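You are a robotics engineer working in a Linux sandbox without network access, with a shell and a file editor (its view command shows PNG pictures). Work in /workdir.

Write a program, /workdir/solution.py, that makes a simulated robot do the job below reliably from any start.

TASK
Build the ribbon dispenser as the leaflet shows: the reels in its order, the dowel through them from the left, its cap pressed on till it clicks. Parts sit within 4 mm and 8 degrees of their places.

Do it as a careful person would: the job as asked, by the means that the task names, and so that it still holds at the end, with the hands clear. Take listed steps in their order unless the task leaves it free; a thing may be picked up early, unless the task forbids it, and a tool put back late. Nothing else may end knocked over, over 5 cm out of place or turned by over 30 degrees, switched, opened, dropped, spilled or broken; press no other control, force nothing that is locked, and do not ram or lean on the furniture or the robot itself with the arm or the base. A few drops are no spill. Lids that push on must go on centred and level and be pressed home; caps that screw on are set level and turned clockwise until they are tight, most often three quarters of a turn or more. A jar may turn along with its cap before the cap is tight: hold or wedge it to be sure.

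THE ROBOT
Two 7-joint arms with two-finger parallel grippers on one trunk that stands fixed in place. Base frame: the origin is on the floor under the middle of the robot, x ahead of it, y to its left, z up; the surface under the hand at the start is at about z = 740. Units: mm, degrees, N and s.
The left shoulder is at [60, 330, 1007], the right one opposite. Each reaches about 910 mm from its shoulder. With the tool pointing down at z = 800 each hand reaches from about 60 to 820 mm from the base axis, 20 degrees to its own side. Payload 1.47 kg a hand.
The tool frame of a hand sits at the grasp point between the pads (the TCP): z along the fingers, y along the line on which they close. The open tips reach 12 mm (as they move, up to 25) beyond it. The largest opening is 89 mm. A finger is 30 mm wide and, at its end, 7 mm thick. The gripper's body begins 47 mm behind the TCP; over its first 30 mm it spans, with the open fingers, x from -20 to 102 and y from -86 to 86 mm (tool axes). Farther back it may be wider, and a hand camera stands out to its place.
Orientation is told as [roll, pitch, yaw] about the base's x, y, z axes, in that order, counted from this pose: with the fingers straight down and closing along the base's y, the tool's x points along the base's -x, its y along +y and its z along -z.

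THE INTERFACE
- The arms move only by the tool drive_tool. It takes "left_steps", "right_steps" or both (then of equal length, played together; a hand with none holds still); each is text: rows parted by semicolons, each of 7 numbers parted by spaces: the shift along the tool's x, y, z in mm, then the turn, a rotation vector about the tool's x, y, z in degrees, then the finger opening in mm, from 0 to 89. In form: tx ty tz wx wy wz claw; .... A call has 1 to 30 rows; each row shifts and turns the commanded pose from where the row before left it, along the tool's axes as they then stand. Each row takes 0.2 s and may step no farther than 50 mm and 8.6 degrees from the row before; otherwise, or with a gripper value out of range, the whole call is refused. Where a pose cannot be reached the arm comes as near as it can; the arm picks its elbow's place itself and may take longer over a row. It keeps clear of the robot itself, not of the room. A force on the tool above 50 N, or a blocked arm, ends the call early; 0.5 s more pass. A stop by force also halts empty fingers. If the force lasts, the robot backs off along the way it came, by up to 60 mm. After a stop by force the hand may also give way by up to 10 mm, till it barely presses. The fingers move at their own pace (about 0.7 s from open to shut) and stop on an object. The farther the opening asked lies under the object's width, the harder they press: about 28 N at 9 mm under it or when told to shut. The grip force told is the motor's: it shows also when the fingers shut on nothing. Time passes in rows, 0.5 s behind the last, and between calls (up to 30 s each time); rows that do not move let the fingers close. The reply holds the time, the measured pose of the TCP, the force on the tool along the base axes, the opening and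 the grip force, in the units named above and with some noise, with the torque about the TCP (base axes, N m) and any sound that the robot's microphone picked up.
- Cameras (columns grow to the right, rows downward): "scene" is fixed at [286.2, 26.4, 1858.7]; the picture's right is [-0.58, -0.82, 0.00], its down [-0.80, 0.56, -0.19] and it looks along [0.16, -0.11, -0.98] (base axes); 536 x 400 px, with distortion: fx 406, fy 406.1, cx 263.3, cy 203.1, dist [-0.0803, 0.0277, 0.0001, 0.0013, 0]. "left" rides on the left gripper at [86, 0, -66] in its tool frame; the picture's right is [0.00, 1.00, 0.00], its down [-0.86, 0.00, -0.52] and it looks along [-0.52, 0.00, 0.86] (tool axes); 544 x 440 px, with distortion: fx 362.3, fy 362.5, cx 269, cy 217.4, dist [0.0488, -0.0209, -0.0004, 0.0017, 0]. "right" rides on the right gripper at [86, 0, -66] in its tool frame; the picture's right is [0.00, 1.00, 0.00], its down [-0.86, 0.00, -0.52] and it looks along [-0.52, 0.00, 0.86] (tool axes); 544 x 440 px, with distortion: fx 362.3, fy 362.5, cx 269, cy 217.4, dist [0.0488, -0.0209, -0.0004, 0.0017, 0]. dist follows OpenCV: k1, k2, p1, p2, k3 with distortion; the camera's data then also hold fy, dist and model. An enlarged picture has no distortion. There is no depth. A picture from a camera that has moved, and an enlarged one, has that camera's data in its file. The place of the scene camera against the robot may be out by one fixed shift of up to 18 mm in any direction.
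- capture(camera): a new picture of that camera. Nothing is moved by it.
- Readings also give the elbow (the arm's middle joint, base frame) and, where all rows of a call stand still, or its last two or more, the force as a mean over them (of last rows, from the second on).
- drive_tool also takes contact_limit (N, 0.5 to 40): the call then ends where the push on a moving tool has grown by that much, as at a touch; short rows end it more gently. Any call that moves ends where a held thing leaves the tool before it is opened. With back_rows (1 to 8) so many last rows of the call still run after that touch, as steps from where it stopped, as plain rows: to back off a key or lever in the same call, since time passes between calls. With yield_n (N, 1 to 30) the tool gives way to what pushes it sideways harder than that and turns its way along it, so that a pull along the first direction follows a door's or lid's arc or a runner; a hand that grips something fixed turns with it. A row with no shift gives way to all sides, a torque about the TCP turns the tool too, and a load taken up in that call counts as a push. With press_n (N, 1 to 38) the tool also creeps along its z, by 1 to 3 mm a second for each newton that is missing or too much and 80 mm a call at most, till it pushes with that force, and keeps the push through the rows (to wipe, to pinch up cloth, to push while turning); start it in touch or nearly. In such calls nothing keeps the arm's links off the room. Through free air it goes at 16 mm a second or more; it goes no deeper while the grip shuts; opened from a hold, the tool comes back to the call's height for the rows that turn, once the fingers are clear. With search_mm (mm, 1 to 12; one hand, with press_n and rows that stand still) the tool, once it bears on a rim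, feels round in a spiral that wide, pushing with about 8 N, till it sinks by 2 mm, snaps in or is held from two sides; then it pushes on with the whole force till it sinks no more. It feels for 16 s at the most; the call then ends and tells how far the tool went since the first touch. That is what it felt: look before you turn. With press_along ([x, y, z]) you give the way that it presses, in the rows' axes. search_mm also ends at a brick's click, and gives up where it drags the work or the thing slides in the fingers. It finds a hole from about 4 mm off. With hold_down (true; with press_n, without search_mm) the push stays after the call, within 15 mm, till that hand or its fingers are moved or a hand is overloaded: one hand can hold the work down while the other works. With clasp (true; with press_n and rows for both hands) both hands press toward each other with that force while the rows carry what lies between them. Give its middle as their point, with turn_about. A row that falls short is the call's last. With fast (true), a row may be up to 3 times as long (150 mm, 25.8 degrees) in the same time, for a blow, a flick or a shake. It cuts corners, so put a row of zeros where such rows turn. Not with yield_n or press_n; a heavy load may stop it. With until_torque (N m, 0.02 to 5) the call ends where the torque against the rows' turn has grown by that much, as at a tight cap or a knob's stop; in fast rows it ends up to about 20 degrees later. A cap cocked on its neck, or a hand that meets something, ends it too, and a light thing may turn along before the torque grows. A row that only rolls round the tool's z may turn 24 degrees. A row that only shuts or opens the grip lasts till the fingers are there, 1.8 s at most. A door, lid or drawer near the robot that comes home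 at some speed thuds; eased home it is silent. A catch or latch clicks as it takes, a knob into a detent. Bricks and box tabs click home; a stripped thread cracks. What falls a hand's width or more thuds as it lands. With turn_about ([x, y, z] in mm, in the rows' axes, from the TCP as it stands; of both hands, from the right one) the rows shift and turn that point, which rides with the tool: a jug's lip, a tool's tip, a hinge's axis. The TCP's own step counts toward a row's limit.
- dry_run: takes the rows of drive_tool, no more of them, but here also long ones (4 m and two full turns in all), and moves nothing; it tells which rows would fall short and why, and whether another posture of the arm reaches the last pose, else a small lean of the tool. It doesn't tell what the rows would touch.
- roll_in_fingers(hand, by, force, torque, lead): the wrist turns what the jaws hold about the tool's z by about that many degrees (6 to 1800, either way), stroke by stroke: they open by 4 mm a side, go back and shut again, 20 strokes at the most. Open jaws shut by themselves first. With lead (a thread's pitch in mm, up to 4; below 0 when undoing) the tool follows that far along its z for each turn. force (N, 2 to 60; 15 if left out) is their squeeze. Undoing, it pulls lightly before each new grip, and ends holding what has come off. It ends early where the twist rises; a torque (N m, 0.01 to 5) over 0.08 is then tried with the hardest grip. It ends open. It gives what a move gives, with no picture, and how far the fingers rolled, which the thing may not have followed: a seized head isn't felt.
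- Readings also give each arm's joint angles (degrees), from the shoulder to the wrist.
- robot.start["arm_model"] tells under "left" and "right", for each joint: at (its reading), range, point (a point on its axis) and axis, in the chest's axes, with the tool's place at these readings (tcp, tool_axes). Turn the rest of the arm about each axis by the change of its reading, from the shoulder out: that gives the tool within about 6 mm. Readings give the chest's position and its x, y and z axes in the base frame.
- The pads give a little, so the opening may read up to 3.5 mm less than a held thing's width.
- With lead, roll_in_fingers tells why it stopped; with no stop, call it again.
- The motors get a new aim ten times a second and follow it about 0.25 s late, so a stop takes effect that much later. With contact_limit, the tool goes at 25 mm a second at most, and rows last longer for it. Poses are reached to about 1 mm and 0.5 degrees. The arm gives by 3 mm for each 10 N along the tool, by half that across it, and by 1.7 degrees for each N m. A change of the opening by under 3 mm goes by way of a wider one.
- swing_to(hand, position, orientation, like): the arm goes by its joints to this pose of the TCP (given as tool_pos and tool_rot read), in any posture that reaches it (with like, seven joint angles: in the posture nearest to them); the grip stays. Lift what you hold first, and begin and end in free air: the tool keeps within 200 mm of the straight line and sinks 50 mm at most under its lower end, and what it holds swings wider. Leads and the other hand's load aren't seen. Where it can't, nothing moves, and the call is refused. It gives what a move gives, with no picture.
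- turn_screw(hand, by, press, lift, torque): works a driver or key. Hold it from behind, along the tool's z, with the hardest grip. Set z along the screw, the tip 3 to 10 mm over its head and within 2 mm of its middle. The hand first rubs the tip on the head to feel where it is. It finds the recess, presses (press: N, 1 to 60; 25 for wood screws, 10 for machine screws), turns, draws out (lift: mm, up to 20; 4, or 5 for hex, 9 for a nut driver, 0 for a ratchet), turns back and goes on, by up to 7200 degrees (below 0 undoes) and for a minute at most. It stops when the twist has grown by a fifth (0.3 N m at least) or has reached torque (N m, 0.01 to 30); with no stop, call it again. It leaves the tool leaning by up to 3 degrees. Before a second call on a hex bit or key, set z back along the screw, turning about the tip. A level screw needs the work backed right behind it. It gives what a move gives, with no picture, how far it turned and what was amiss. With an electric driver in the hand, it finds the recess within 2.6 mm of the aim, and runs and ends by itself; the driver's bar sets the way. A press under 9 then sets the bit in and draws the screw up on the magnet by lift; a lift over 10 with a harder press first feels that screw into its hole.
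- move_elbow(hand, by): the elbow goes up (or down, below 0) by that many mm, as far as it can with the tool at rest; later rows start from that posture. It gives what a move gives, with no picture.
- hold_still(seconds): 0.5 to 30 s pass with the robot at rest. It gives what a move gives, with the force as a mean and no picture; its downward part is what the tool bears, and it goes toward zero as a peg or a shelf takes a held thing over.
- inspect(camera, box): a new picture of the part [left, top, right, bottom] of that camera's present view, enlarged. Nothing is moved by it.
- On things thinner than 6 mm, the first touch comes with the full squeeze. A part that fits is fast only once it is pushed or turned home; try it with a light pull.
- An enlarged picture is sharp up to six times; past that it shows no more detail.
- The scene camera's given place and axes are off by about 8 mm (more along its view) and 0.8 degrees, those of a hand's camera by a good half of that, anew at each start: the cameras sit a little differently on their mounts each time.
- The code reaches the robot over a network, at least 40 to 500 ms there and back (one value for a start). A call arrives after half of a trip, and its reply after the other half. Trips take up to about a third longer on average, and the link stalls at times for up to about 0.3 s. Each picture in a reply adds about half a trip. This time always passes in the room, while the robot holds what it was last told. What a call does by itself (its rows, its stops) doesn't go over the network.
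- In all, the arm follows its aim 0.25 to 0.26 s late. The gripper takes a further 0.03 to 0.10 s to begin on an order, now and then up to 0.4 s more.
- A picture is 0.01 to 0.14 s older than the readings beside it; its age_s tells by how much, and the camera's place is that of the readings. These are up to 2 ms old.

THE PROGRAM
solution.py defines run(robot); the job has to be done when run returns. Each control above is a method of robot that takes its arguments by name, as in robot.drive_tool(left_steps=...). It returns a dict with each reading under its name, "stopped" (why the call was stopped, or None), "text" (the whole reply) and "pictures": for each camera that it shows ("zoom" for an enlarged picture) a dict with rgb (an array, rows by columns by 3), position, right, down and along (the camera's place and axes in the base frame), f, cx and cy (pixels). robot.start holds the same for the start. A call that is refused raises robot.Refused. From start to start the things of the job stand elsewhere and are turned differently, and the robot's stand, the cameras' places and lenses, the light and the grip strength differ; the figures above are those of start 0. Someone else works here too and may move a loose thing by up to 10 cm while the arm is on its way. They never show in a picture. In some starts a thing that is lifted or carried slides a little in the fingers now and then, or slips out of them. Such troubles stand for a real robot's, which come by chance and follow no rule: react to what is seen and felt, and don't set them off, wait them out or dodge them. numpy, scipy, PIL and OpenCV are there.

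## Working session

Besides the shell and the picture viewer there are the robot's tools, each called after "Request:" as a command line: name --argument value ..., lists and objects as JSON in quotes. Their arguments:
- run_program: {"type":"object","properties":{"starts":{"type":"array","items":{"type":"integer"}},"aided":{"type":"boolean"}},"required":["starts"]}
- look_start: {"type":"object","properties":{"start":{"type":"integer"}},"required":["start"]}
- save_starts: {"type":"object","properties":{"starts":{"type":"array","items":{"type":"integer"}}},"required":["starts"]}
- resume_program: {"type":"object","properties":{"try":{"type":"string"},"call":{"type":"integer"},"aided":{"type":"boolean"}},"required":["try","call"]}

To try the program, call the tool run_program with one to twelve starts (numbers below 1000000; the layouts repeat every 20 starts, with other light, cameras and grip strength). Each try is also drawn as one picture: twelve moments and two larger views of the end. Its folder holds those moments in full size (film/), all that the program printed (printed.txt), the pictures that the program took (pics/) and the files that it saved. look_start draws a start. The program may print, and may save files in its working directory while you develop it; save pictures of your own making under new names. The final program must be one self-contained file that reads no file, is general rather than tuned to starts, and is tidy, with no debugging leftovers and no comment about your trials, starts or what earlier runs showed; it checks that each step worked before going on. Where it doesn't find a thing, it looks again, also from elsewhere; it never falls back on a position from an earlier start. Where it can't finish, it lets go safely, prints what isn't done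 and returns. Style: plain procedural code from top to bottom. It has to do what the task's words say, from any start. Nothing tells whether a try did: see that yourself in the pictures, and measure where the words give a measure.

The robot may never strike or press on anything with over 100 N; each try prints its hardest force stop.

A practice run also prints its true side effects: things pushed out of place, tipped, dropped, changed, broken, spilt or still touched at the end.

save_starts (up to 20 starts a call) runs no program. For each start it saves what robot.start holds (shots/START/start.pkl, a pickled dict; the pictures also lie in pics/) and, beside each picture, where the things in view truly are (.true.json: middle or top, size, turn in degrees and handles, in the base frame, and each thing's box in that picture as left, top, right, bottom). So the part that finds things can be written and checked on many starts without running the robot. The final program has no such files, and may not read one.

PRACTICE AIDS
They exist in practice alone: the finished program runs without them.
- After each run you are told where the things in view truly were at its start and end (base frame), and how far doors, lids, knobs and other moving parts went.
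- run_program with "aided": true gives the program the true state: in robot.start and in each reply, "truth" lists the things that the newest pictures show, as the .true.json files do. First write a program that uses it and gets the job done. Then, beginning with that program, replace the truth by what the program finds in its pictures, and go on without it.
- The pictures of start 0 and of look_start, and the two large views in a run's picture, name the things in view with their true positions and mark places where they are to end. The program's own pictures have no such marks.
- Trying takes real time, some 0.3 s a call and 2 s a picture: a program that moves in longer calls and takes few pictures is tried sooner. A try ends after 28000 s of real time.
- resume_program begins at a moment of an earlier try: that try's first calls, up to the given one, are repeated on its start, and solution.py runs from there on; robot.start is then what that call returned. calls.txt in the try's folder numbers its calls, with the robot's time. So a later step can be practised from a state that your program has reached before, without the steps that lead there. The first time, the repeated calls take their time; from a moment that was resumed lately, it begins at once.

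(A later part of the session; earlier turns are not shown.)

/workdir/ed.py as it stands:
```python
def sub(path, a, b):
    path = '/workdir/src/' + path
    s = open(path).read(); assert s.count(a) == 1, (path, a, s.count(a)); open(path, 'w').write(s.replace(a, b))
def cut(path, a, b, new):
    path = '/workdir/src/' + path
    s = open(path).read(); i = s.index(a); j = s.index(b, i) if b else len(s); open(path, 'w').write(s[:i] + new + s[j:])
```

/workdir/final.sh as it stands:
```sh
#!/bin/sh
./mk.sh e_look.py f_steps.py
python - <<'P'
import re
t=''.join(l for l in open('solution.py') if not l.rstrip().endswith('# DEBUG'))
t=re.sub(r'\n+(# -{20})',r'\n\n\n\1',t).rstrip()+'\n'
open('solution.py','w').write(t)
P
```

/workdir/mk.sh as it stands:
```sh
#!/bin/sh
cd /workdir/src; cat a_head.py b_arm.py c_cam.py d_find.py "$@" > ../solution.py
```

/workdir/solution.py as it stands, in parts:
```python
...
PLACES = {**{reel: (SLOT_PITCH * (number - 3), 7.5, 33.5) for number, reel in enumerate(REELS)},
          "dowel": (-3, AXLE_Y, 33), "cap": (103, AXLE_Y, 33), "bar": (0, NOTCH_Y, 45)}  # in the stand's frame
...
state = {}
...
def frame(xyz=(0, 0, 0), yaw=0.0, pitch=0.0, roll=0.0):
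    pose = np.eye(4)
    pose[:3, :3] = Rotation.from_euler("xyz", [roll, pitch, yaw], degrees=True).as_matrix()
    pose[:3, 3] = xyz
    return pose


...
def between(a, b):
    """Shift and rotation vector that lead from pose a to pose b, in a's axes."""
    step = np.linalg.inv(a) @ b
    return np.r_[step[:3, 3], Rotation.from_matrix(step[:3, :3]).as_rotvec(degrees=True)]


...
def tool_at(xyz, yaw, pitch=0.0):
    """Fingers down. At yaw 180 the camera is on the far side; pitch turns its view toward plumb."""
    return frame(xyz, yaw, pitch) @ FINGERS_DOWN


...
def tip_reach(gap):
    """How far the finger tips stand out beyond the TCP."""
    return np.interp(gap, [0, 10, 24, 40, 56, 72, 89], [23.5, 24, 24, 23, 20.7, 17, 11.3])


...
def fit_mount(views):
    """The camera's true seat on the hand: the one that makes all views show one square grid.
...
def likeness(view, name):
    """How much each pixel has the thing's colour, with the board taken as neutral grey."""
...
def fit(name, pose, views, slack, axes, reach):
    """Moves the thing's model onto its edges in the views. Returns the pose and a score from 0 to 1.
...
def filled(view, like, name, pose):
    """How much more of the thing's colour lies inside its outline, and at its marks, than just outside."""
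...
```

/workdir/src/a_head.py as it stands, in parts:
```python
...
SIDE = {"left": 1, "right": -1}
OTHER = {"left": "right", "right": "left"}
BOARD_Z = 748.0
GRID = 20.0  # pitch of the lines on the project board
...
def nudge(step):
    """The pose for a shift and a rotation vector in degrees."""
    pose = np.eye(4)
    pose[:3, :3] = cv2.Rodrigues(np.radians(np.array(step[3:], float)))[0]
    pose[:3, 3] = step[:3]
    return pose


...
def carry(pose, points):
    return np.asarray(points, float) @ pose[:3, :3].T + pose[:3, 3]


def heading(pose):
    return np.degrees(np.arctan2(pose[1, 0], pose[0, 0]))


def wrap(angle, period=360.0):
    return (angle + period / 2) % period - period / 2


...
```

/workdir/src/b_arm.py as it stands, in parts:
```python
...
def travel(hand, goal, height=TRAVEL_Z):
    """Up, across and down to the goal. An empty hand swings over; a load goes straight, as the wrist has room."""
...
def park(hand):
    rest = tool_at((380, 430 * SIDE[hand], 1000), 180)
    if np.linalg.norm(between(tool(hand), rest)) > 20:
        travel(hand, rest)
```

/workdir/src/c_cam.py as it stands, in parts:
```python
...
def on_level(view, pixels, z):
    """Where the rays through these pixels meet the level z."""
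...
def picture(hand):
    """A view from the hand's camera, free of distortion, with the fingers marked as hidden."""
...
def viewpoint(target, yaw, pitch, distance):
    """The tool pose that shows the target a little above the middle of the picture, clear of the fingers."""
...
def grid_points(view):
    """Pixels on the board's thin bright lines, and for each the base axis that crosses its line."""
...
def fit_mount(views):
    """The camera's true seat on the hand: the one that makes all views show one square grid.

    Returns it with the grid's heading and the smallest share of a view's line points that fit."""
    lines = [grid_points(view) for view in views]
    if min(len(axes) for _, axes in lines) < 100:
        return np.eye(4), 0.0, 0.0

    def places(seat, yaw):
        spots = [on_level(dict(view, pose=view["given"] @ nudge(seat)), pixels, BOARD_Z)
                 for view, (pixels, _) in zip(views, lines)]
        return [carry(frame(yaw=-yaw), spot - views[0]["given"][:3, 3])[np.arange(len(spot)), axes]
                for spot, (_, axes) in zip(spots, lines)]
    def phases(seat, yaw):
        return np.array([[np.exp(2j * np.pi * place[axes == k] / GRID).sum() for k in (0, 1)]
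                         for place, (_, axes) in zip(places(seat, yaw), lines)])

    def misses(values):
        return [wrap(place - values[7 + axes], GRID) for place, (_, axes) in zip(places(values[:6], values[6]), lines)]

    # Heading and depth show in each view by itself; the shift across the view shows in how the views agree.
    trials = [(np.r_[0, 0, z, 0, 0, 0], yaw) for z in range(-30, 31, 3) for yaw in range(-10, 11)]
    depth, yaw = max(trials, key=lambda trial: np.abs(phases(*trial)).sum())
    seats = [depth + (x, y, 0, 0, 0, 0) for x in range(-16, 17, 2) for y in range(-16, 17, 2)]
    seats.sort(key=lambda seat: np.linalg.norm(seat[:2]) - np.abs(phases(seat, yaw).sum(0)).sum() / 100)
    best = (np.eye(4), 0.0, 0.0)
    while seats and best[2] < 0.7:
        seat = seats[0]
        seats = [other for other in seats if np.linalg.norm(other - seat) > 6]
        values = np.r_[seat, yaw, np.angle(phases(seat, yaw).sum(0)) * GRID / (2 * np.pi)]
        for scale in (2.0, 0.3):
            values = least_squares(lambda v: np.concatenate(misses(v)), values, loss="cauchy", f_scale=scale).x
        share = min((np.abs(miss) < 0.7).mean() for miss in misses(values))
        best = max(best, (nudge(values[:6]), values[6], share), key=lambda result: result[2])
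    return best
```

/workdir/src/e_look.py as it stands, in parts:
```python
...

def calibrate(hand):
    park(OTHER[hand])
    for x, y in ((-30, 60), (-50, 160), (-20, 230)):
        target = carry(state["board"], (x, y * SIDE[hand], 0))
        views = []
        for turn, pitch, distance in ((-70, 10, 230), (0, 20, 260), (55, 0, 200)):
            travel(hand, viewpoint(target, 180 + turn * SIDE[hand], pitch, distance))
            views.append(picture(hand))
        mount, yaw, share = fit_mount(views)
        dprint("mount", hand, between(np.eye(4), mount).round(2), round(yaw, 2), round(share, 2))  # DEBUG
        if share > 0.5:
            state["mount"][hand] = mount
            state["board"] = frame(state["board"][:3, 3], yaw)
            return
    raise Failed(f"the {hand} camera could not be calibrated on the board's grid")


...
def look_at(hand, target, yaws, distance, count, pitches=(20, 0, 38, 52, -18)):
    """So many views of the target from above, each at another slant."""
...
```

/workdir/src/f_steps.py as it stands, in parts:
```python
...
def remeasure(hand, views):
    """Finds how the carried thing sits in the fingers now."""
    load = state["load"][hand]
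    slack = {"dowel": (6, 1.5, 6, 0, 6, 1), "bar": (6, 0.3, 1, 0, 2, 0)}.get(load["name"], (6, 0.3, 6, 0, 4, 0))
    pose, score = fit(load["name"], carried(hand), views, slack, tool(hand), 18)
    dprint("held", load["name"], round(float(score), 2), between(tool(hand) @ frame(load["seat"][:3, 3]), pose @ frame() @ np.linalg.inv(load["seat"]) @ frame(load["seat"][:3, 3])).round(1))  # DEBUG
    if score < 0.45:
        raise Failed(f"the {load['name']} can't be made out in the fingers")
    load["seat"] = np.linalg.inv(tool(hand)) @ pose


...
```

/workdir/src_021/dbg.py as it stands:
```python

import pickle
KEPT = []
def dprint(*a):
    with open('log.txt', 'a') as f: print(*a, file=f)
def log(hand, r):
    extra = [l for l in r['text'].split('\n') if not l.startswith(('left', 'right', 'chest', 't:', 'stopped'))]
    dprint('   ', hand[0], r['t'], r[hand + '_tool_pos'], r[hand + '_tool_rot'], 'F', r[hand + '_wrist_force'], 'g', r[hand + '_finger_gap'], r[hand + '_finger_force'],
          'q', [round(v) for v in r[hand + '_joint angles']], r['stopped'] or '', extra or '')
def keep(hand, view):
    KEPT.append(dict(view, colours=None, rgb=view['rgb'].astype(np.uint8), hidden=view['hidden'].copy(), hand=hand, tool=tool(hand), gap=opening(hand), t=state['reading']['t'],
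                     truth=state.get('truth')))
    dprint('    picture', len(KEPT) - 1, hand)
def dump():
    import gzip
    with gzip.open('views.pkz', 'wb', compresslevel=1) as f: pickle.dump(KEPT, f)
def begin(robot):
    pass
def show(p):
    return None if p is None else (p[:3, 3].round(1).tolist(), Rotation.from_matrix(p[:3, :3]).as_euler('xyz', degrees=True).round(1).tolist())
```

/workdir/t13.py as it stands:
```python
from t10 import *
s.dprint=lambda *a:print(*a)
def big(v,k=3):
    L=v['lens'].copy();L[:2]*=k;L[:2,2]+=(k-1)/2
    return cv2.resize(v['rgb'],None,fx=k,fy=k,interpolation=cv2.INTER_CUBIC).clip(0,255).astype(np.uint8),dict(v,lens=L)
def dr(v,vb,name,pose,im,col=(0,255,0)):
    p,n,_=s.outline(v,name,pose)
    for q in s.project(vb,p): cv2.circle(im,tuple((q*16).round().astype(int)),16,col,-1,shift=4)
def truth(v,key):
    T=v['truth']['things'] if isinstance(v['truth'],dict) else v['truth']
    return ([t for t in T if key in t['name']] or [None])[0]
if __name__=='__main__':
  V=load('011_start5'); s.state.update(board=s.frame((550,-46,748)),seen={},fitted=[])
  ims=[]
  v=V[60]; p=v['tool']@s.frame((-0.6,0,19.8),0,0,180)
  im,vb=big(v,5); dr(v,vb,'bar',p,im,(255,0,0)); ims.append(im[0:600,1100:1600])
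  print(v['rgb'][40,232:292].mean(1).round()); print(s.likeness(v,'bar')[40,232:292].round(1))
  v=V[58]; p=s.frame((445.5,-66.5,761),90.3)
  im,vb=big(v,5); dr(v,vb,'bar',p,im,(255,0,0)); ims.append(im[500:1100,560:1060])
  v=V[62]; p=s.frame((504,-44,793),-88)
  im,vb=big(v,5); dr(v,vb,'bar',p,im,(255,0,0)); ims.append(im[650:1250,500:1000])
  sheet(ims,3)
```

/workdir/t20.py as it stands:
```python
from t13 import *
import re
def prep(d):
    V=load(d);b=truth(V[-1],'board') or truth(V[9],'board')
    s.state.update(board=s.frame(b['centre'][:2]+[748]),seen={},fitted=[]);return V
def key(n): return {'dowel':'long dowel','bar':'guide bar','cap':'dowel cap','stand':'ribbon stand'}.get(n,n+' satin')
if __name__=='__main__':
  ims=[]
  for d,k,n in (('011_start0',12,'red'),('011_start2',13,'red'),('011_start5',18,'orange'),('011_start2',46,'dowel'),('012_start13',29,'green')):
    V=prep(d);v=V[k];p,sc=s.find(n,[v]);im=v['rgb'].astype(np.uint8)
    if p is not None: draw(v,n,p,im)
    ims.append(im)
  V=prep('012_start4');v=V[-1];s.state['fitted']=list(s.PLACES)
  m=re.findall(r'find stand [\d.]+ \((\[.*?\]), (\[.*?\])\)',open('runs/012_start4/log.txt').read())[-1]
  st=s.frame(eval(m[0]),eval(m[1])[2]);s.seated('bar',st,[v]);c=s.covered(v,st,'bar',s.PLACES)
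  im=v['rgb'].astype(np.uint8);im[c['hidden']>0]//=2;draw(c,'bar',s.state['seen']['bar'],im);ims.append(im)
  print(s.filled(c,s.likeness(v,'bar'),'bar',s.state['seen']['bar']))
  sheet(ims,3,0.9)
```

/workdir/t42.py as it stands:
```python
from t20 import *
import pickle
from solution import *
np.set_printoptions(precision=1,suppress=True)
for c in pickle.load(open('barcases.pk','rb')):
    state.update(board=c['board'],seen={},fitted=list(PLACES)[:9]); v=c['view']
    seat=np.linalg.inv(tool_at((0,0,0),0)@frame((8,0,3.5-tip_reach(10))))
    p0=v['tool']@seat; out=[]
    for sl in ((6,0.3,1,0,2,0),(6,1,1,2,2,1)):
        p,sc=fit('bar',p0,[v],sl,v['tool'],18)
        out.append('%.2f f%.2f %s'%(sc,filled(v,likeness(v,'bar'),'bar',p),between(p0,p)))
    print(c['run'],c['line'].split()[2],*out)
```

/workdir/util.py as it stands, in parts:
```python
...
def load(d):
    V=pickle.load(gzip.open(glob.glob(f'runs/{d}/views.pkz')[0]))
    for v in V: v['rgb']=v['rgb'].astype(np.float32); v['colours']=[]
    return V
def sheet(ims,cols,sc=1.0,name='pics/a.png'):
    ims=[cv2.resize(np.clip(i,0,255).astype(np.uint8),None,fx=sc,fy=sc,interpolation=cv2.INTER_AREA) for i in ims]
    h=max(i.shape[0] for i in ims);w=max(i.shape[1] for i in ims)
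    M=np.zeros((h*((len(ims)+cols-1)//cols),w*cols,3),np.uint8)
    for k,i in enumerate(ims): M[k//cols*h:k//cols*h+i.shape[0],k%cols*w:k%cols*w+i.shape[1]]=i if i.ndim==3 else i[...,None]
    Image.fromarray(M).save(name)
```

```bash
cd /workdir; cat > t43.py <<'E'
from t20 import *
import pickle,json
from solution import *
np.set_printoptions(precision=1,suppress=True)
c=pickle.load(open('barcases.pk','rb'))[-1]; ref=c['view']
state.update(board=c['board'],seen={},fitted=list(PLACES)[:9])
mount=np.linalg.inv(ref['given'])@ref['pose']; rel=np.linalg.inv(ref['given'])@ref['tool']
ims=[]
for n in (446,482):
    j=json.load(open(f'runs/024_start149/pics/{n}_right.json')); rgb=np.array(Image.open(f'runs/024_start149/pics/{n}_right.png').convert('RGB'))
    if n==446: print(j)
    given=frame(j['position']); given[:3,:3]=Rotation.from_matrix(np.array([j['right'],j['down'],j['along']]).T).as_matrix()
    v=dict(ref,rgb=cv2.undistort(rgb,ref['lens'],np.array(j['dist'])).astype(np.float32),given=given,pose=given@mount,colours=[],tool=given@rel)
    seat=np.linalg.inv(tool_at((0,0,0),0)@frame((8,0,3.5-tip_reach(10))))
    p0=v['tool']@seat
    for sl in ((6,0.3,1,0,2,0),(6,1,1,2,2,1)):
        p,sc=fit('bar',p0,[v],sl,v['tool'],18)
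        print(n,'%.2f f%.2f %s'%(sc,filled(v,likeness(v,'bar'),'bar',p),between(p0,p)))
        im,vb=big(v,2); dr(v,vb,'bar',p,im,(255,0,0)); ims.append(im[:,350:650])
    ims.append(cv2.resize(likeness(v,'bar')*255,None,fx=2,fy=2)[:,350:650])
sheet(ims,6)
E
rm -f pics/a.png; python t43.py
```

```text
{'position': [457.2, -14.4, 909.4], 'right': [0.9968, -0.08, 0.0029], 'down': [-0.07, -0.8522, 0.5186], 'along': [-0.0391, -0.5172, -0.855], 'f': 362.3, 'cx': 269.0, 'cy': 217.4, 'fy': 362.5, 'dist': [0.0488, -0.0209, -0.0004, 0.0017, 0], 'model': 'radial', 'age_s': 0.109}
446 0.93 f0.95 [ 0.2  0.2  0.9 -0.   0.8  0. ]
446 0.92 f0.95 [ 0.2  0.1  0.4  1.6  0.9 -0.1]
482 0.95 f0.95 [ 0.5  0.2  1.2  0.   1.1 -0. ]
482 0.96 f0.95 [ 0.5 -0.   0.6 -0.3  1.9 -0.2]
```

View /workdir/pics/a.png

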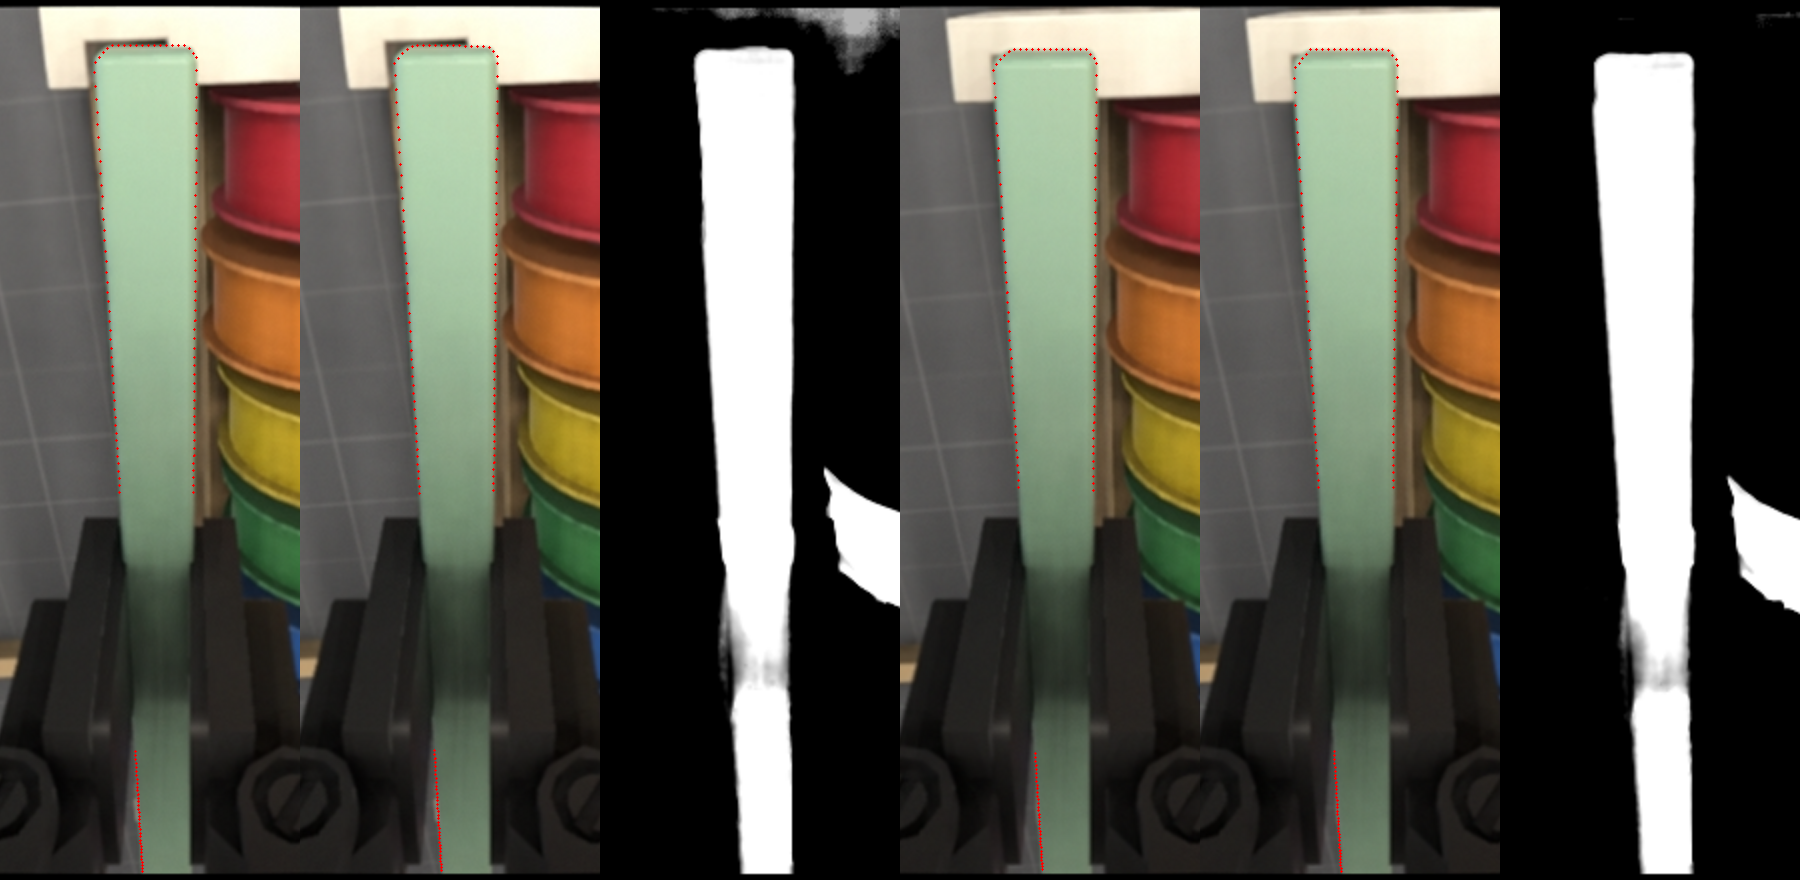

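```bash
cd /workdir; cat > rebuild.py <<'E'
from t20 import *
import json
from solution import *
def shots(d):
    F=sorted(glob.glob(f'runs/{d}/pics/*.png')); return F
def mkview(f,hidden):
    j=json.load(open(f[:-4]+'.json')); rgb=np.array(Image.open(f).convert('RGB'))
    lens=np.array([[j['f'],0,j['cx']],[0,j['fy'],j['cy']],[0,0,1]])
    given=frame(j['position']); given[:3,:3]=Rotation.from_matrix(np.array([j['right'],j['down'],j['along']]).T).as_matrix()
    return dict(rgb=cv2.undistort(rgb,lens,np.array(j['dist'])).astype(np.float32),lens=lens,given=given,pose=given,colours=[],hidden=hidden,age=j['age_s'])
E
cat > t44.py <<'E'
from rebuild import *
np.set_printoptions(precision=2,suppress=True)
R=load('025_start149'); F=shots('024_start149'); print([f[-13:] for f in F[:14]])
F=[f for f in F if '000_' not in f]
for a in (2,5):
    vs=[mkview(f,R[a]['hidden']) for f in F[a:a+3]]
    m,yaw,sh=fit_mount(vs); print(between(np.eye(4),m),yaw,sh,[v['age'] for v in vs])
    for v,r in zip(vs,R[a:a+3]): print('   ',between(r['given'],v['given']))
E
python t44.py; sed -n 1,40p runs/024_start149/calls.txt | cut -c1-80 | tr '\n' ';'
```

```text
['/000_left.png', '000_right.png', '000_scene.png', '/005_left.png', '008_right.png', '/014_left.png', '/019_left.png', '/022_left.png', '030_right.png', '036_right.png', '039_right.png', '044_right.png', '048_right.png', '/054_left.png']
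[-0.66 -0.95 12.73  0.   -0.17 -0.6 ] 1.02010694089861 0.9084461637653127 [0.105, 0.086, 0.087]
    [-0.93 -0.83  0.33 -0.01  0.09 -0.  ]
    [-0.7   0.2   0.04  0.02 -0.05 -0.04]
    [0.28 0.83 0.38 0.13 0.03 0.08]
[ 5.86  1.67  3.02 -0.1  -0.56  1.7 ] -1.3890569351150317 0.854449027695934 [0.086, 0.113, 0.101]
    [ 0.63  0.13 -0.38 -0.11  0.15  0.25]
    [-0.1  -0.51  0.51 -0.09  0.22 -0.18]
    [-0.21  0.44 -1.49  0.06 -0.31 -0.07]
1 3.9 s swing_to;2 7.9 s swing_to;3 10.4 s drive_tool;4 10.9 s capture;5 13.7 s drive_tool;6 14.2 s capture;7 16.9 s swing_to;8 18.4 s drive_tool;9 21.3 s swing_to;10 23.4 s drive_tool;11 23.9 s capture;12 25.5 s drive_tool;13 28.7 s swing_to;14 30.1 s drive_tool;15 30.6 s capture;16 32.6 s swing_to;17 33.9 s drive_tool;18 34.4 s capture;19 37.7 s drive_tool;20 41.1 s swing_to;21 42.5 s drive_tool;22 44.5 s swing_to;23 45.9 s drive_tool;24 46.3 s capture;25 47.9 s drive_tool;26 51.1 s swing_to;27 53.2 s drive_tool;28 53.7 s capture;29 56.0 s swing_to;30 58.0 s drive_tool;31 58.5 s capture;32 62.2 s drive_tool;33 64.9 s swing_to;34 66.2 s drive_tool;35 66.7 s capture;36 69.8 s swing_to;37 71.8 s drive_tool;38 72.3 s capture;39 75.0 s swing_to;40 76.4 s drive_tool;
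```

```bash
cd /workdir; cat > t45.py <<'E'
from rebuild import *
from scipy.optimize import least_squares
np.set_printoptions(precision=2,suppress=True,linewidth=150)
def viewerr(v,mount,yaw,phase,origin):
    px,ax=grid_points(dict(v,pose=v['given']@mount))
    if len(ax)<300: return None
    P=v['given']@mount
    def mis(e):
        Q=P.copy(); Q[:3,:3]=nudge(np.r_[0,0,0,e[3:]])[:3,:3]@P[:3,:3]; Q[:3,3]+=e[:3]
        sp=on_level(dict(v,pose=Q),px,BOARD_Z)
        return wrap(carry(frame(yaw=-yaw),sp-origin)[np.arange(len(sp)),ax]-phase[ax],GRID)
    e=np.zeros(6)
    for sc in (2,0.3): e=least_squares(mis,e,loss='cauchy',f_scale=sc).x
    return e,(np.abs(mis(e))<0.7).mean()
def grid(vs,mount,yaw,origin):
    z=np.zeros(2,complex)
    for v in vs:
        v=dict(v,pose=v['given']@mount); px,ax=grid_points(v); pl=carry(frame(yaw=-yaw),on_level(v,px,BOARD_Z)-origin)[np.arange(len(ax)),ax]
        z+=[np.exp(2j*np.pi*pl[ax==k]/GRID).sum() for k in (0,1)]
    return np.angle(z)*GRID/2/np.pi
if __name__=='__main__':
    R=load('025_start149'); F=[f for f in shots('024_start149') if '000_' not in f]
    for v in R: v['pose']=v['given']
    m,yaw,sh=fit_mount(R[5:8]); o=R[5]['given'][:3,3]; ph=grid(R[5:8],m,yaw,o)
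    for k in (5,6,7): print('rerun',k,viewerr(R[k],m,yaw,ph,o))
    for k in (5,6,7): print('first',k,viewerr(mkview(F[k],R[5]['hidden']),m,yaw,ph,o))
    for k in range(8,60):
        if R[k]['hand']=='right': print(k,viewerr(R[k],m,yaw,ph,o))
E
python t45.py | sed -e 's/array//; s/np.float64//' | cut -c1-80
```

```text
rerun 5 (([-0.47,  0.03,  0.12, -0.  , -0.11,  0.02]), (0.9548546691403834))
rerun 6 (([-0.66,  0.01,  0.02,  0.  , -0.12, -0.02]), (0.9405339805825242))
rerun 7 (([-0.24, -0.07,  0.06, -0.  , -0.07,  0.  ]), (0.940046565774156))
first 5 (([-0.56,  0.4 ,  0.04, -0.01, -0.09,  0.01]), (0.9506781750924784))
first 6 (([-0.53,  0.08,  0.16,  0.02, -0.11, -0.02]), (0.9456521739130435))
first 7 (([-0.99, -0.49, -1.02, -0.03, -0.  , -0.  ]), (0.9377568995889607))
8 None
9 None
13 (([-0.96,  0.4 ,  0.42, -0.03, -0.17,  0.01]), (0.751622418879056))
14 (([-0.84, -0.17,  0.27,  0.06, -0.11, -0.06]), (0.8658959537572254))
15 (([-1.22, -0.49,  0.44,  0.07, -0.28, -0.02]), (0.8814713896457765))
16 (([-0.86, -0.18, -0.01,  0.07, -0.14, -0.01]), (0.8332475553268142))
23 (([-0.47,  0.02,  0.27,  0.03, -0.09, -0.  ]), (0.9085140137493389))
24 (([-0.77, -0.1 ,  0.22,  0.06, -0.17, -0.02]), (0.9180080482897385))
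25 (([-0.47, -0.01,  0.21,  0.06, -0.08, -0.04]), (0.8855172413793103))
26 (([-0.93,  0.01,  0.05,  0.05, -0.16, -0.02]), (0.8713980789754536))
27 (([-1.31, -0.2 ,  0.32,  0.08, -0.25, -0.02]), (0.873987398739874))
28 (([-0.89, -0.03,  0.11,  0.06, -0.18, -0.01]), (0.8426596445029625))
41 (([-0.69, -0.16,  0.47,  0.03, -0.16,  0.01]), (0.896551724137931))
42 (([-0.66,  0.  ,  0.11,  0.05, -0.16, -0.  ]), (0.924516531503431))
43 (([-0.48, -0.1 ,  0.15,  0.09, -0.11, -0.02]), (0.8877988963825874))
44 (([-0.88, -0.37,  0.17,  0.07, -0.15, -0.01]), (0.8525917926565875))
45 (([-1.32, -0.33,  0.55,  0.08, -0.26,  0.  ]), (0.8744333635539437))
46 (([-1.1 , -0.13,  0.04,  0.07, -0.18, -0.02]), (0.8337730870712401))
47 (([-0.47,  0.03,  0.41,  0.04, -0.15, -0.  ]), (0.9018087855297158))
48 (([-0.96, -0.06,  0.29,  0.04, -0.21, -0.03]), (0.9456849728424864))
49 (([-0.06, -0.13,  0.47,  0.08, -0.09, -0.01]), (0.925645872715816))
50 (([-0.54, -0.38,  0.08,  0.07, -0.12, -0.  ]), (0.8610515021459227))
51 (([-1.24, -0.05,  0.5 ,  0.06, -0.26, -0.01]), (0.9059474412171508))
52 (([-0.86, -0.15,  0.24,  0.05, -0.16, -0.02]), (0.8376580172987359))
```

```bash
cd /workdir; cat > t46.py <<'E'
from rebuild import *
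import sys,os,time
np.set_printoptions(precision=2,suppress=True,linewidth=150)
rng=np.random.default_rng(1)
for d in sorted(x for x in os.listdir('runs') if x[:3] in ('022','023') and x not in('023_start29','023_start36'))[int(sys.argv[1])::2]:
    V=load(d); out=[]
    for v in V: v['pose']=v['given']
    for h,a in (('left',2),('right',5)):
        base=V[a:a+3]; c=on_level(base[1],[270,150],BOARD_Z)
        far=[v for v in V[11:] if v['hand']==h and v['gap']>80 and 130<np.linalg.norm(on_level(v,[270,150],BOARD_Z)-c)<230 and len(grid_points(v)[1])>700][:2]
        res=[]
        for vs in (base,base+far):
            m,y,sh=fit_mount(vs); k=rng.integers(3); e=rng.normal(size=3); e*=1.2/np.linalg.norm(e)
            ws=list(vs); g=frame(e)@vs[k]['given']; ws[k]=dict(vs[k],given=g,pose=g)
            t=time.process_time(); m2,y2,sh2=fit_mount(ws); t=time.process_time()-t
            res.append((y,sh,y2-y,sh2,t))
        out.append((res,len(far)))
    (l,nl),(r,nr)=out
    print(d,nl,nr,'L-R yaw 3v %.2f 5v %.2f'%(l[0][0]-r[0][0],l[1][0]-r[1][0]),'share %.2f %.2f'%(l[1][1],r[1][1]),'| kick 3v %.2f %.2f 5v %.2f %.2f'%(l[0][2],r[0][2],l[1][2],r[1][2]),'sh %.2f %.2f t %.0f %.0f'%(l[1][3],r[1][3],l[1][4],r[1][4]),flush=True)
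E
export OMP_NUM_THREADS=1 OPENBLAS_NUM_THREADS=1; python t46.py 0 > o0.txt & python t46.py 1 > o1.txt; wait; cat o0.txt o1.txt
```

```text
022_start21 2 2 L-R yaw 3v -0.68 5v -0.06 share 0.78 0.86 | kick 3v -0.27 -0.13 5v 0.02 -0.02 sh 0.68 0.85 t 14 1
022_start23 2 2 L-R yaw 3v -0.16 5v -0.21 share 0.81 0.87 | kick 3v -0.45 -0.36 5v -0.00 0.04 sh 0.61 0.87 t 11 1
022_start26 2 2 L-R yaw 3v -0.10 5v 0.00 share 0.76 0.79 | kick 3v -0.91 -1.59 5v -0.13 0.08 sh 0.75 0.79 t 1 1
023_start20 2 2 L-R yaw 3v -0.03 5v 0.06 share 0.77 0.85 | kick 3v -0.69 0.52 5v 0.06 -0.01 sh 0.76 0.68 t 1 11
023_start31 2 2 L-R yaw 3v -1.18 5v -0.10 share 0.84 0.88 | kick 3v 1.16 -1.83 5v 0.05 -0.02 sh 0.61 0.53 t 10 13
023_start34 2 2 L-R yaw 3v 0.17 5v -0.07 share 0.74 0.85 | kick 3v 0.67 0.48 5v -0.02 -0.02 sh 0.60 0.83 t 12 2
023_start37 2 2 L-R yaw 3v 0.02 5v -0.00 share 0.80 0.85 | kick 3v 0.30 -1.16 5v -0.06 0.00 sh 0.80 0.45 t 2 17
023_start39 2 2 L-R yaw 3v -0.07 5v -0.06 share 0.76 0.81 | kick 3v 0.23 1.28 5v -0.03 0.30 sh 0.75 0.53 t 2 12
022_start22 2 2 L-R yaw 3v 0.23 5v -0.00 share 0.83 0.88 | kick 3v -0.41 -0.29 5v 0.32 -0.02 sh 0.47 0.44 t 12 13
022_start25 2 2 L-R yaw 3v -0.23 5v -0.07 share 0.82 0.79 | kick 3v -0.52 -0.06 5v 0.09 0.04 sh 0.82 0.78 t 1 1
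022_start27 2 2 L-R yaw 3v -0.53 5v -0.07 share 0.79 0.86 | kick 3v -0.67 -1.63 5v -0.12 0.07 sh 0.78 0.85 t 1 1
023_start30 2 2 L-R yaw 3v 0.19 5v 0.03 share 0.85 0.78 | kick 3v -0.46 1.07 5v 0.02 -0.00 sh 0.84 0.78 t 1 1
023_start33 2 2 L-R yaw 3v -0.42 5v 0.07 share 0.89 0.89 | kick 3v 1.03 -1.30 5v 0.05 -0.04 sh 0.88 0.62 t 1 14
023_start35 2 2 L-R yaw 3v -0.40 5v -0.11 share 0.75 0.82 | kick 3v 0.66 0.91 5v -0.04 -0.05 sh 0.76 0.69 t 1 15
023_start38 2 2 L-R yaw 3v -0.54 5v -0.05 share 0.83 0.82 | kick 3v 0.16 -1.07 5v 0.02 0.00 sh 0.82 0.46 t 1 13
023_start44 2 2 L-R yaw 3v -0.79 5v -0.05 share 0.82 0.80 | kick 3v 0.30 0.08 5v -0.04 0.04 sh 0.80 0.56 t 2 16
```

```bash
cd /workdir; python - <<'E'
from ed import *
cut('e_look.py','def calibrate(hand):','        mount, yaw, share = fit_mount(views)','''def calibrate(hand):
    """Turned views of one spot of the grid give the camera's place; views of a second spot pin down its heading."""
    park(OTHER[hand])
    for x, near, far in ((-30, 60, 220), (-50, 160, 0), (-20, 200, 40)):
        views = []
        for turn, pitch, distance in ((-70, 10, 230), (0, 20, 260), (55, 0, 200)):
            target = carry(state["board"], (x, near * SIDE[hand], 0))
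            travel(hand, viewpoint(target, 180 + turn * SIDE[hand], pitch, distance))
            views.append(picture(hand))
        views += look_at(hand, carry(state["board"], (x, far * SIDE[hand], 0)), [180], 240, 2)
''')
sub('c_cam.py','(np.abs(miss) < 0.7).mean()','(np.abs(miss) < 1.2).mean()')
sub('c_cam.py','''        best = max(best, (nudge''','''        state.get("shares", []).append(round(float(share), 2))  # DEBUG
        best = max(best, (nudge''')
sub('e_look.py','if share > 0.5:','if share > 0.55:')
E
./mk.sh e_look.py dbg.py f_steps.py z_wrap.py; cat > t47.py <<'E'
from rebuild import *
import sys,os,time
np.set_printoptions(precision=2,suppress=True,linewidth=150)
rng=np.random.default_rng(int(sys.argv[1]))
wrong=[];right=[];T=[];E=[]
for d in sorted(x for x in os.listdir('runs') if x[:3] in ('021','022','023') and x not in('023_start29','023_start36'))[int(sys.argv[1])::2]:
    V=load(d)
    for v in V: v['pose']=v['given']
    for h,a in (('left',2),('right',5)):
        base=V[a:a+3]; c=on_level(base[1],[270,150],BOARD_Z)
        far=[v for v in V[11:] if v['hand']==h and v['gap']>80 and 130<np.linalg.norm(on_level(v,[270,150],BOARD_Z)-c)<230 and len(grid_points(v)[1])>700][:2]
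        views=base+far; m,y,sh=fit_mount(views)
        for k in range(8):
            e=rng.normal(size=6)*(5,5,9,.6,.6,.6)
            vs=[dict(v,given=v['given']@m@np.linalg.inv(nudge(e))) for v in views]
            if k%2:
                j=rng.integers(5); u=rng.normal(size=3); vs[j]['given']=frame(1.2*u/np.linalg.norm(u))@vs[j]['given']
            for v in vs: v['pose']=v['given']
            state['shares']=[]
            t=time.process_time(); m2,y2,s2=fit_mount(vs); T.append(time.process_time()-t)
            err=between(nudge(e),m2); wrong+=[x for x in state['shares'] if x<s2-0.03]; right.append(s2); E.append(err)
            if np.abs(err[3:]).max()>0.5 or np.abs(err).max()>2.5 or s2<0.6: print('  off',d,e,err,round(s2,2),state['shares'])
print(len(T),np.percentile(T,[50,90,100]),'wrong',sorted(wrong)[-6:],'right',np.sort(right)[:5],np.abs(E).max(0))
E
export OMP_NUM_THREADS=1 OPENBLAS_NUM_THREADS=1; python t47.py 0 > o0.txt & python t47.py 1 > o1.txt; wait; cat o0.txt o1.txt
```

```text
  off 021_start28 [ 0.82 -6.46 -4.25  0.83  0.08  1.39] [-24.01   3.69   1.91  -0.04  -0.02   0.21] 0.5 [0.09, 0.48, 0.11, 0.48, 0.09, 0.11, 0.48, 0.5, 0.06, 0.48, 0.27, 0.5, 0.48, 0.11, 0.27, 0.48, 0.27, 0.48, 0.07, 0.06, 0.09, 0.11, 0.29, 0.27, 0.35]
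  off 021_start28 [ -4.82 -15.53 -10.28   0.78  -0.21   0.51] [22.32 -3.99 -1.97 -0.06  0.3  -0.34] 0.5 [0.11, 0.25, 0.07, 0.11, 0.11, 0.12, 0.11, 0.25, 0.25, 0.06, 0.48, 0.09, 0.07, 0.09, 0.11, 0.12, 0.5, 0.11, 0.11, 0.3, 0.12, 0.5, 0.3, 0.5, 0.05]
  off 022_start21 [ 5.33 -4.61  7.24  0.51 -0.4   0.1 ] [ 0.01 -0.02 -0.02 -0.   -0.01  0.03] 0.55 [0.55, 0.0, 0.55, 0.32, 0.48, 0.55, 0.55, 0.0, 0.55, 0.4, 0.0, 0.32, 0.1, 0.4, 0.55, 0.32, 0.32, 0.0, 0.55, 0.1, 0.4, 0.55, 0.4, 0.0, 0.24]
  off 023_start20 [-3.46 -8.49  0.28 -1.06 -0.19  0.36] [-0.09 -0.17  0.01 -0.04  0.01  0.03] 0.56 [0.56, 0.56, 0.56, 0.47, 0.56, 0.47, 0.56, 0.56, 0.02, 0.02, 0.06, 0.2, 0.56, 0.48, 0.06, 0.03, 0.47, 0.03, 0.56, 0.02, 0.2, 0.11, 0.06, 0.2, 0.56, 0.47]
  off 023_start20 [-1.78  3.74 -6.18 -0.41  0.36 -0.36] [ 0.02 -0.19  0.01 -0.04 -0.01 -0.01] 0.49 [0.49, 0.49, 0.49, 0.49, 0.22, 0.16, 0.01, 0.49, 0.01, 0.33, 0.04, 0.49, 0.02, 0.49, 0.16, 0.46, 0.01, 0.22, 0.22, 0.46, 0.33, 0.18, 0.02, 0.16]
160 [ 1.66  2.42 18.65] wrong [0.48, 0.48, 0.48, 0.48, 0.5, 0.51] right [0.49 0.5  0.5  0.55 0.56] [24.01  3.99  1.97  0.13  0.3   0.34]
  off 023_start35 [ -9.01  -0.75 -14.28  -0.04   0.54  -0.83] [22.26  3.16  0.78  0.03  0.39 -0.7 ] 0.51 [0.45, 0.45, 0.45, 0.51, 0.51, 0.45, 0.06, 0.01, 0.06, 0.45, 0.03, 0.51, 0.04, 0.51, 0.07, 0.45, 0.21, 0.06, 0.45, 0.22, 0.06, 0.04, 0.03, 0.31, 0.02, 0.45, 0.22]
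  off 023_start35 [ 1.36  5.47  8.6  -0.14 -0.5  -0.61] [-0.35 -0.06  0.05 -0.02  0.09  0.03] 0.6 [0.6, 0.19, 0.23, 0.6, 0.6, 0.6, 0.19, 0.4, 0.23, 0.21, 0.23, 0.21, 0.6, 0.6, 0.21, 0.07, 0.6, 0.3, 0.21, 0.19, 0.49, 0.23, 0.08, 0.11, 0.6]
160 [ 1.78  2.17 14.01] wrong [0.45, 0.46, 0.49, 0.49, 0.5, 0.5] right [0.51 0.6  0.63 0.67 0.71] [22.26  3.16  0.78  0.14  0.39  0.7 ]
```

```bash
cd /workdir; python - <<'E'
from ed import *
sub('c_cam.py','np.abs(phases(seat, yaw).sum(0)).sum() / 100','np.abs(phases(seat, yaw)[:3].sum(0)).sum() / 100')
sub('c_cam.py','''np.angle(phases(seat, yaw).sum(0)) * GRID / (2 * np.pi)]
        for scale in (2.0, 0.3):
            values = least_squares(lambda v: np.concatenate(misses(v)), values, loss="cauchy", f_scale=scale).x
''','''np.angle(phases(seat, yaw)[:3].sum(0)) * GRID / (2 * np.pi)]
        for count, scale in ((3, 2.0), (len(views), 2.0), (len(views), 0.3)):
            values = least_squares(lambda v: np.concatenate(misses(v)[:count]), values, loss="cauchy", f_scale=scale).x
''')
sub('c_cam.py','''    """The camera's true seat on the hand: the one that makes all views show one square grid.

    Returns it with the grid's heading and the smallest share of a view's line points that fit."""''','''    """The camera's true seat on the hand: the one that makes all views show one square grid.

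    The first three views, all of one spot, start the fit. Returns the seat with the grid's heading and the
    smallest share of a view's line points that fit."""''')
sub('e_look.py','if share > 0.55:','if share > 0.6:')
E
./mk.sh e_look.py dbg.py f_steps.py z_wrap.py; export OMP_NUM_THREADS=1 OPENBLAS_NUM_THREADS=1; python t47.py 0 > o0.txt & python t47.py 1 > o1.txt; wait; cat o0.txt o1.txt | cut -c1-220
```

```text
  off 021_start28 [ 0.82 -6.46 -4.25  0.83  0.08  1.39] [-1.31 -0.53 -0.31 -0.02  0.05 -0.05] 0.48 [0.48, 0.19, 0.27, 0.01, 0.32, 0.08, 0.0, 0.48, 0.26, 0.32, 0.48, 0.27, 0.29, 0.32, 0.27, 0.48, 0.08, 0.1, 0.26, 0.14, 0.
  off 021_start28 [ -4.82 -15.53 -10.28   0.78  -0.21   0.51] [22.32 -3.99 -1.97 -0.06  0.3  -0.34] 0.5 [0.25, 0.31, 0.08, 0.3, 0.25, 0.25, 0.25, 0.3, 0.18, 0.31, 0.01, 0.18, 0.25, 0.3, 0.07, 0.08, 0.31, 0.5, 0.04, 0.31,
  off 022_start21 [ 5.33 -4.61  7.24  0.51 -0.4   0.1 ] [ 0.01 -0.02 -0.02 -0.   -0.01  0.03] 0.55 [0.55, 0.23, 0.22, 0.01, 0.28, 0.07, 0.55, 0.12, 0.55, 0.2, 0.4, 0.0, 0.07, 0.0, 0.22, 0.2, 0.2, 0.23, 0.01, 0.24, 0.07, 
  off 023_start20 [-3.46 -8.49  0.28 -1.06 -0.19  0.36] [-0.09 -0.17  0.01 -0.04  0.01  0.03] 0.56 [0.56, 0.56, 0.56, 0.47, 0.35, 0.23, 0.2, 0.11, 0.29, 0.56, 0.56, 0.48, 0.2, 0.14, 0.3, 0.2, 0.26, 0.03, 0.13, 0.12, 0.29
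  off 023_start20 [-1.78  3.74 -6.18 -0.41  0.36 -0.36] [ 0.02 -0.19  0.01 -0.04 -0.01 -0.01] 0.49 [0.49, 0.12, 0.29, 0.16, 0.49, 0.22, 0.04, 0.12, 0.49, 0.29, 0.23, 0.22, 0.35, 0.22, 0.16, 0.27, 0.16, 0.04, 0.22, 0.25, 
160 [ 1.33  2.5  15.62] wrong [0.48, 0.48, 0.48, 0.48, 0.5, 0.51] right [0.48 0.49 0.5  0.55 0.56] [22.32  3.99  1.97  0.13  0.3   0.34]
  off 023_start35 [ -9.01  -0.75 -14.28  -0.04   0.54  -0.83] [-0.16  0.26 -0.07  0.06  0.05  0.05] 0.45 [0.14, 0.22, 0.02, 0.23, 0.28, 0.14, 0.23, 0.13, 0.03, 0.45, 0.12, 0.23, 0.02, 0.23, 0.01, 0.13, 0.02, 0.22, 0.24, 
  off 023_start35 [ 1.36  5.47  8.6  -0.14 -0.5  -0.61] [-0.35 -0.06  0.05 -0.02  0.09  0.03] 0.6 [0.6, 0.4, 0.6, 0.35, 0.22, 0.6, 0.6, 0.4, 0.6, 0.12, 0.35, 0.11, 0.08, 0.22, 0.17, 0.31, 0.2, 0.2, 0.0, 0.12, 0.6, 0.22, 
  off 023_start38 [  2.63   2.94 -10.94   0.57  -0.52  -0.74] [ 7.95  8.55  4.34  0.08  1.64 -1.77] 0.36 [0.32, 0.32, 0.32, 0.32, 0.14, 0.36, 0.33, 0.33, 0.09, 0.17, 0.1, 0.28, 0.12, 0.31, 0.14, 0.36, 0.12, 0.26, 0.2, 0.
160 [ 1.32  2.1  19.13] wrong [0.4, 0.4, 0.44, 0.46, 0.49, 0.5] right [0.36 0.45 0.6  0.63 0.67] [7.95 8.55 4.34 0.14 1.64 1.77]
```

```bash
cd /workdir; python - <<'E'
from ed import *
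sub('f_steps.py','"bar": (6, 0.3, 1, 0, 2, 0)}','"bar": (6, 1, 1, 0, 2, 1)}')
E
sed -i 's/(6,1,1,2,2,1)/(6,1,1,0,2,1)/' t42.py; python t42.py | awk '{print $2, $3}' | sort -n | head -0; python t42.py | grep -oE "\] [01]\.[0-9]+" | sort | head -5 | tr '\n' ' '; ./final.sh; python -c "import solution"; awk 'length>120{print FILENAME": "FNR": "length": "$0}' solution.py; grep -nE "DEBUG|dprint|truth|open\(|shares\"" solution.py; cp solution.py final_026.py
```

```text
] 0.69 ] 0.72 ] 0.81 ] 0.87 ] 0.87 
```

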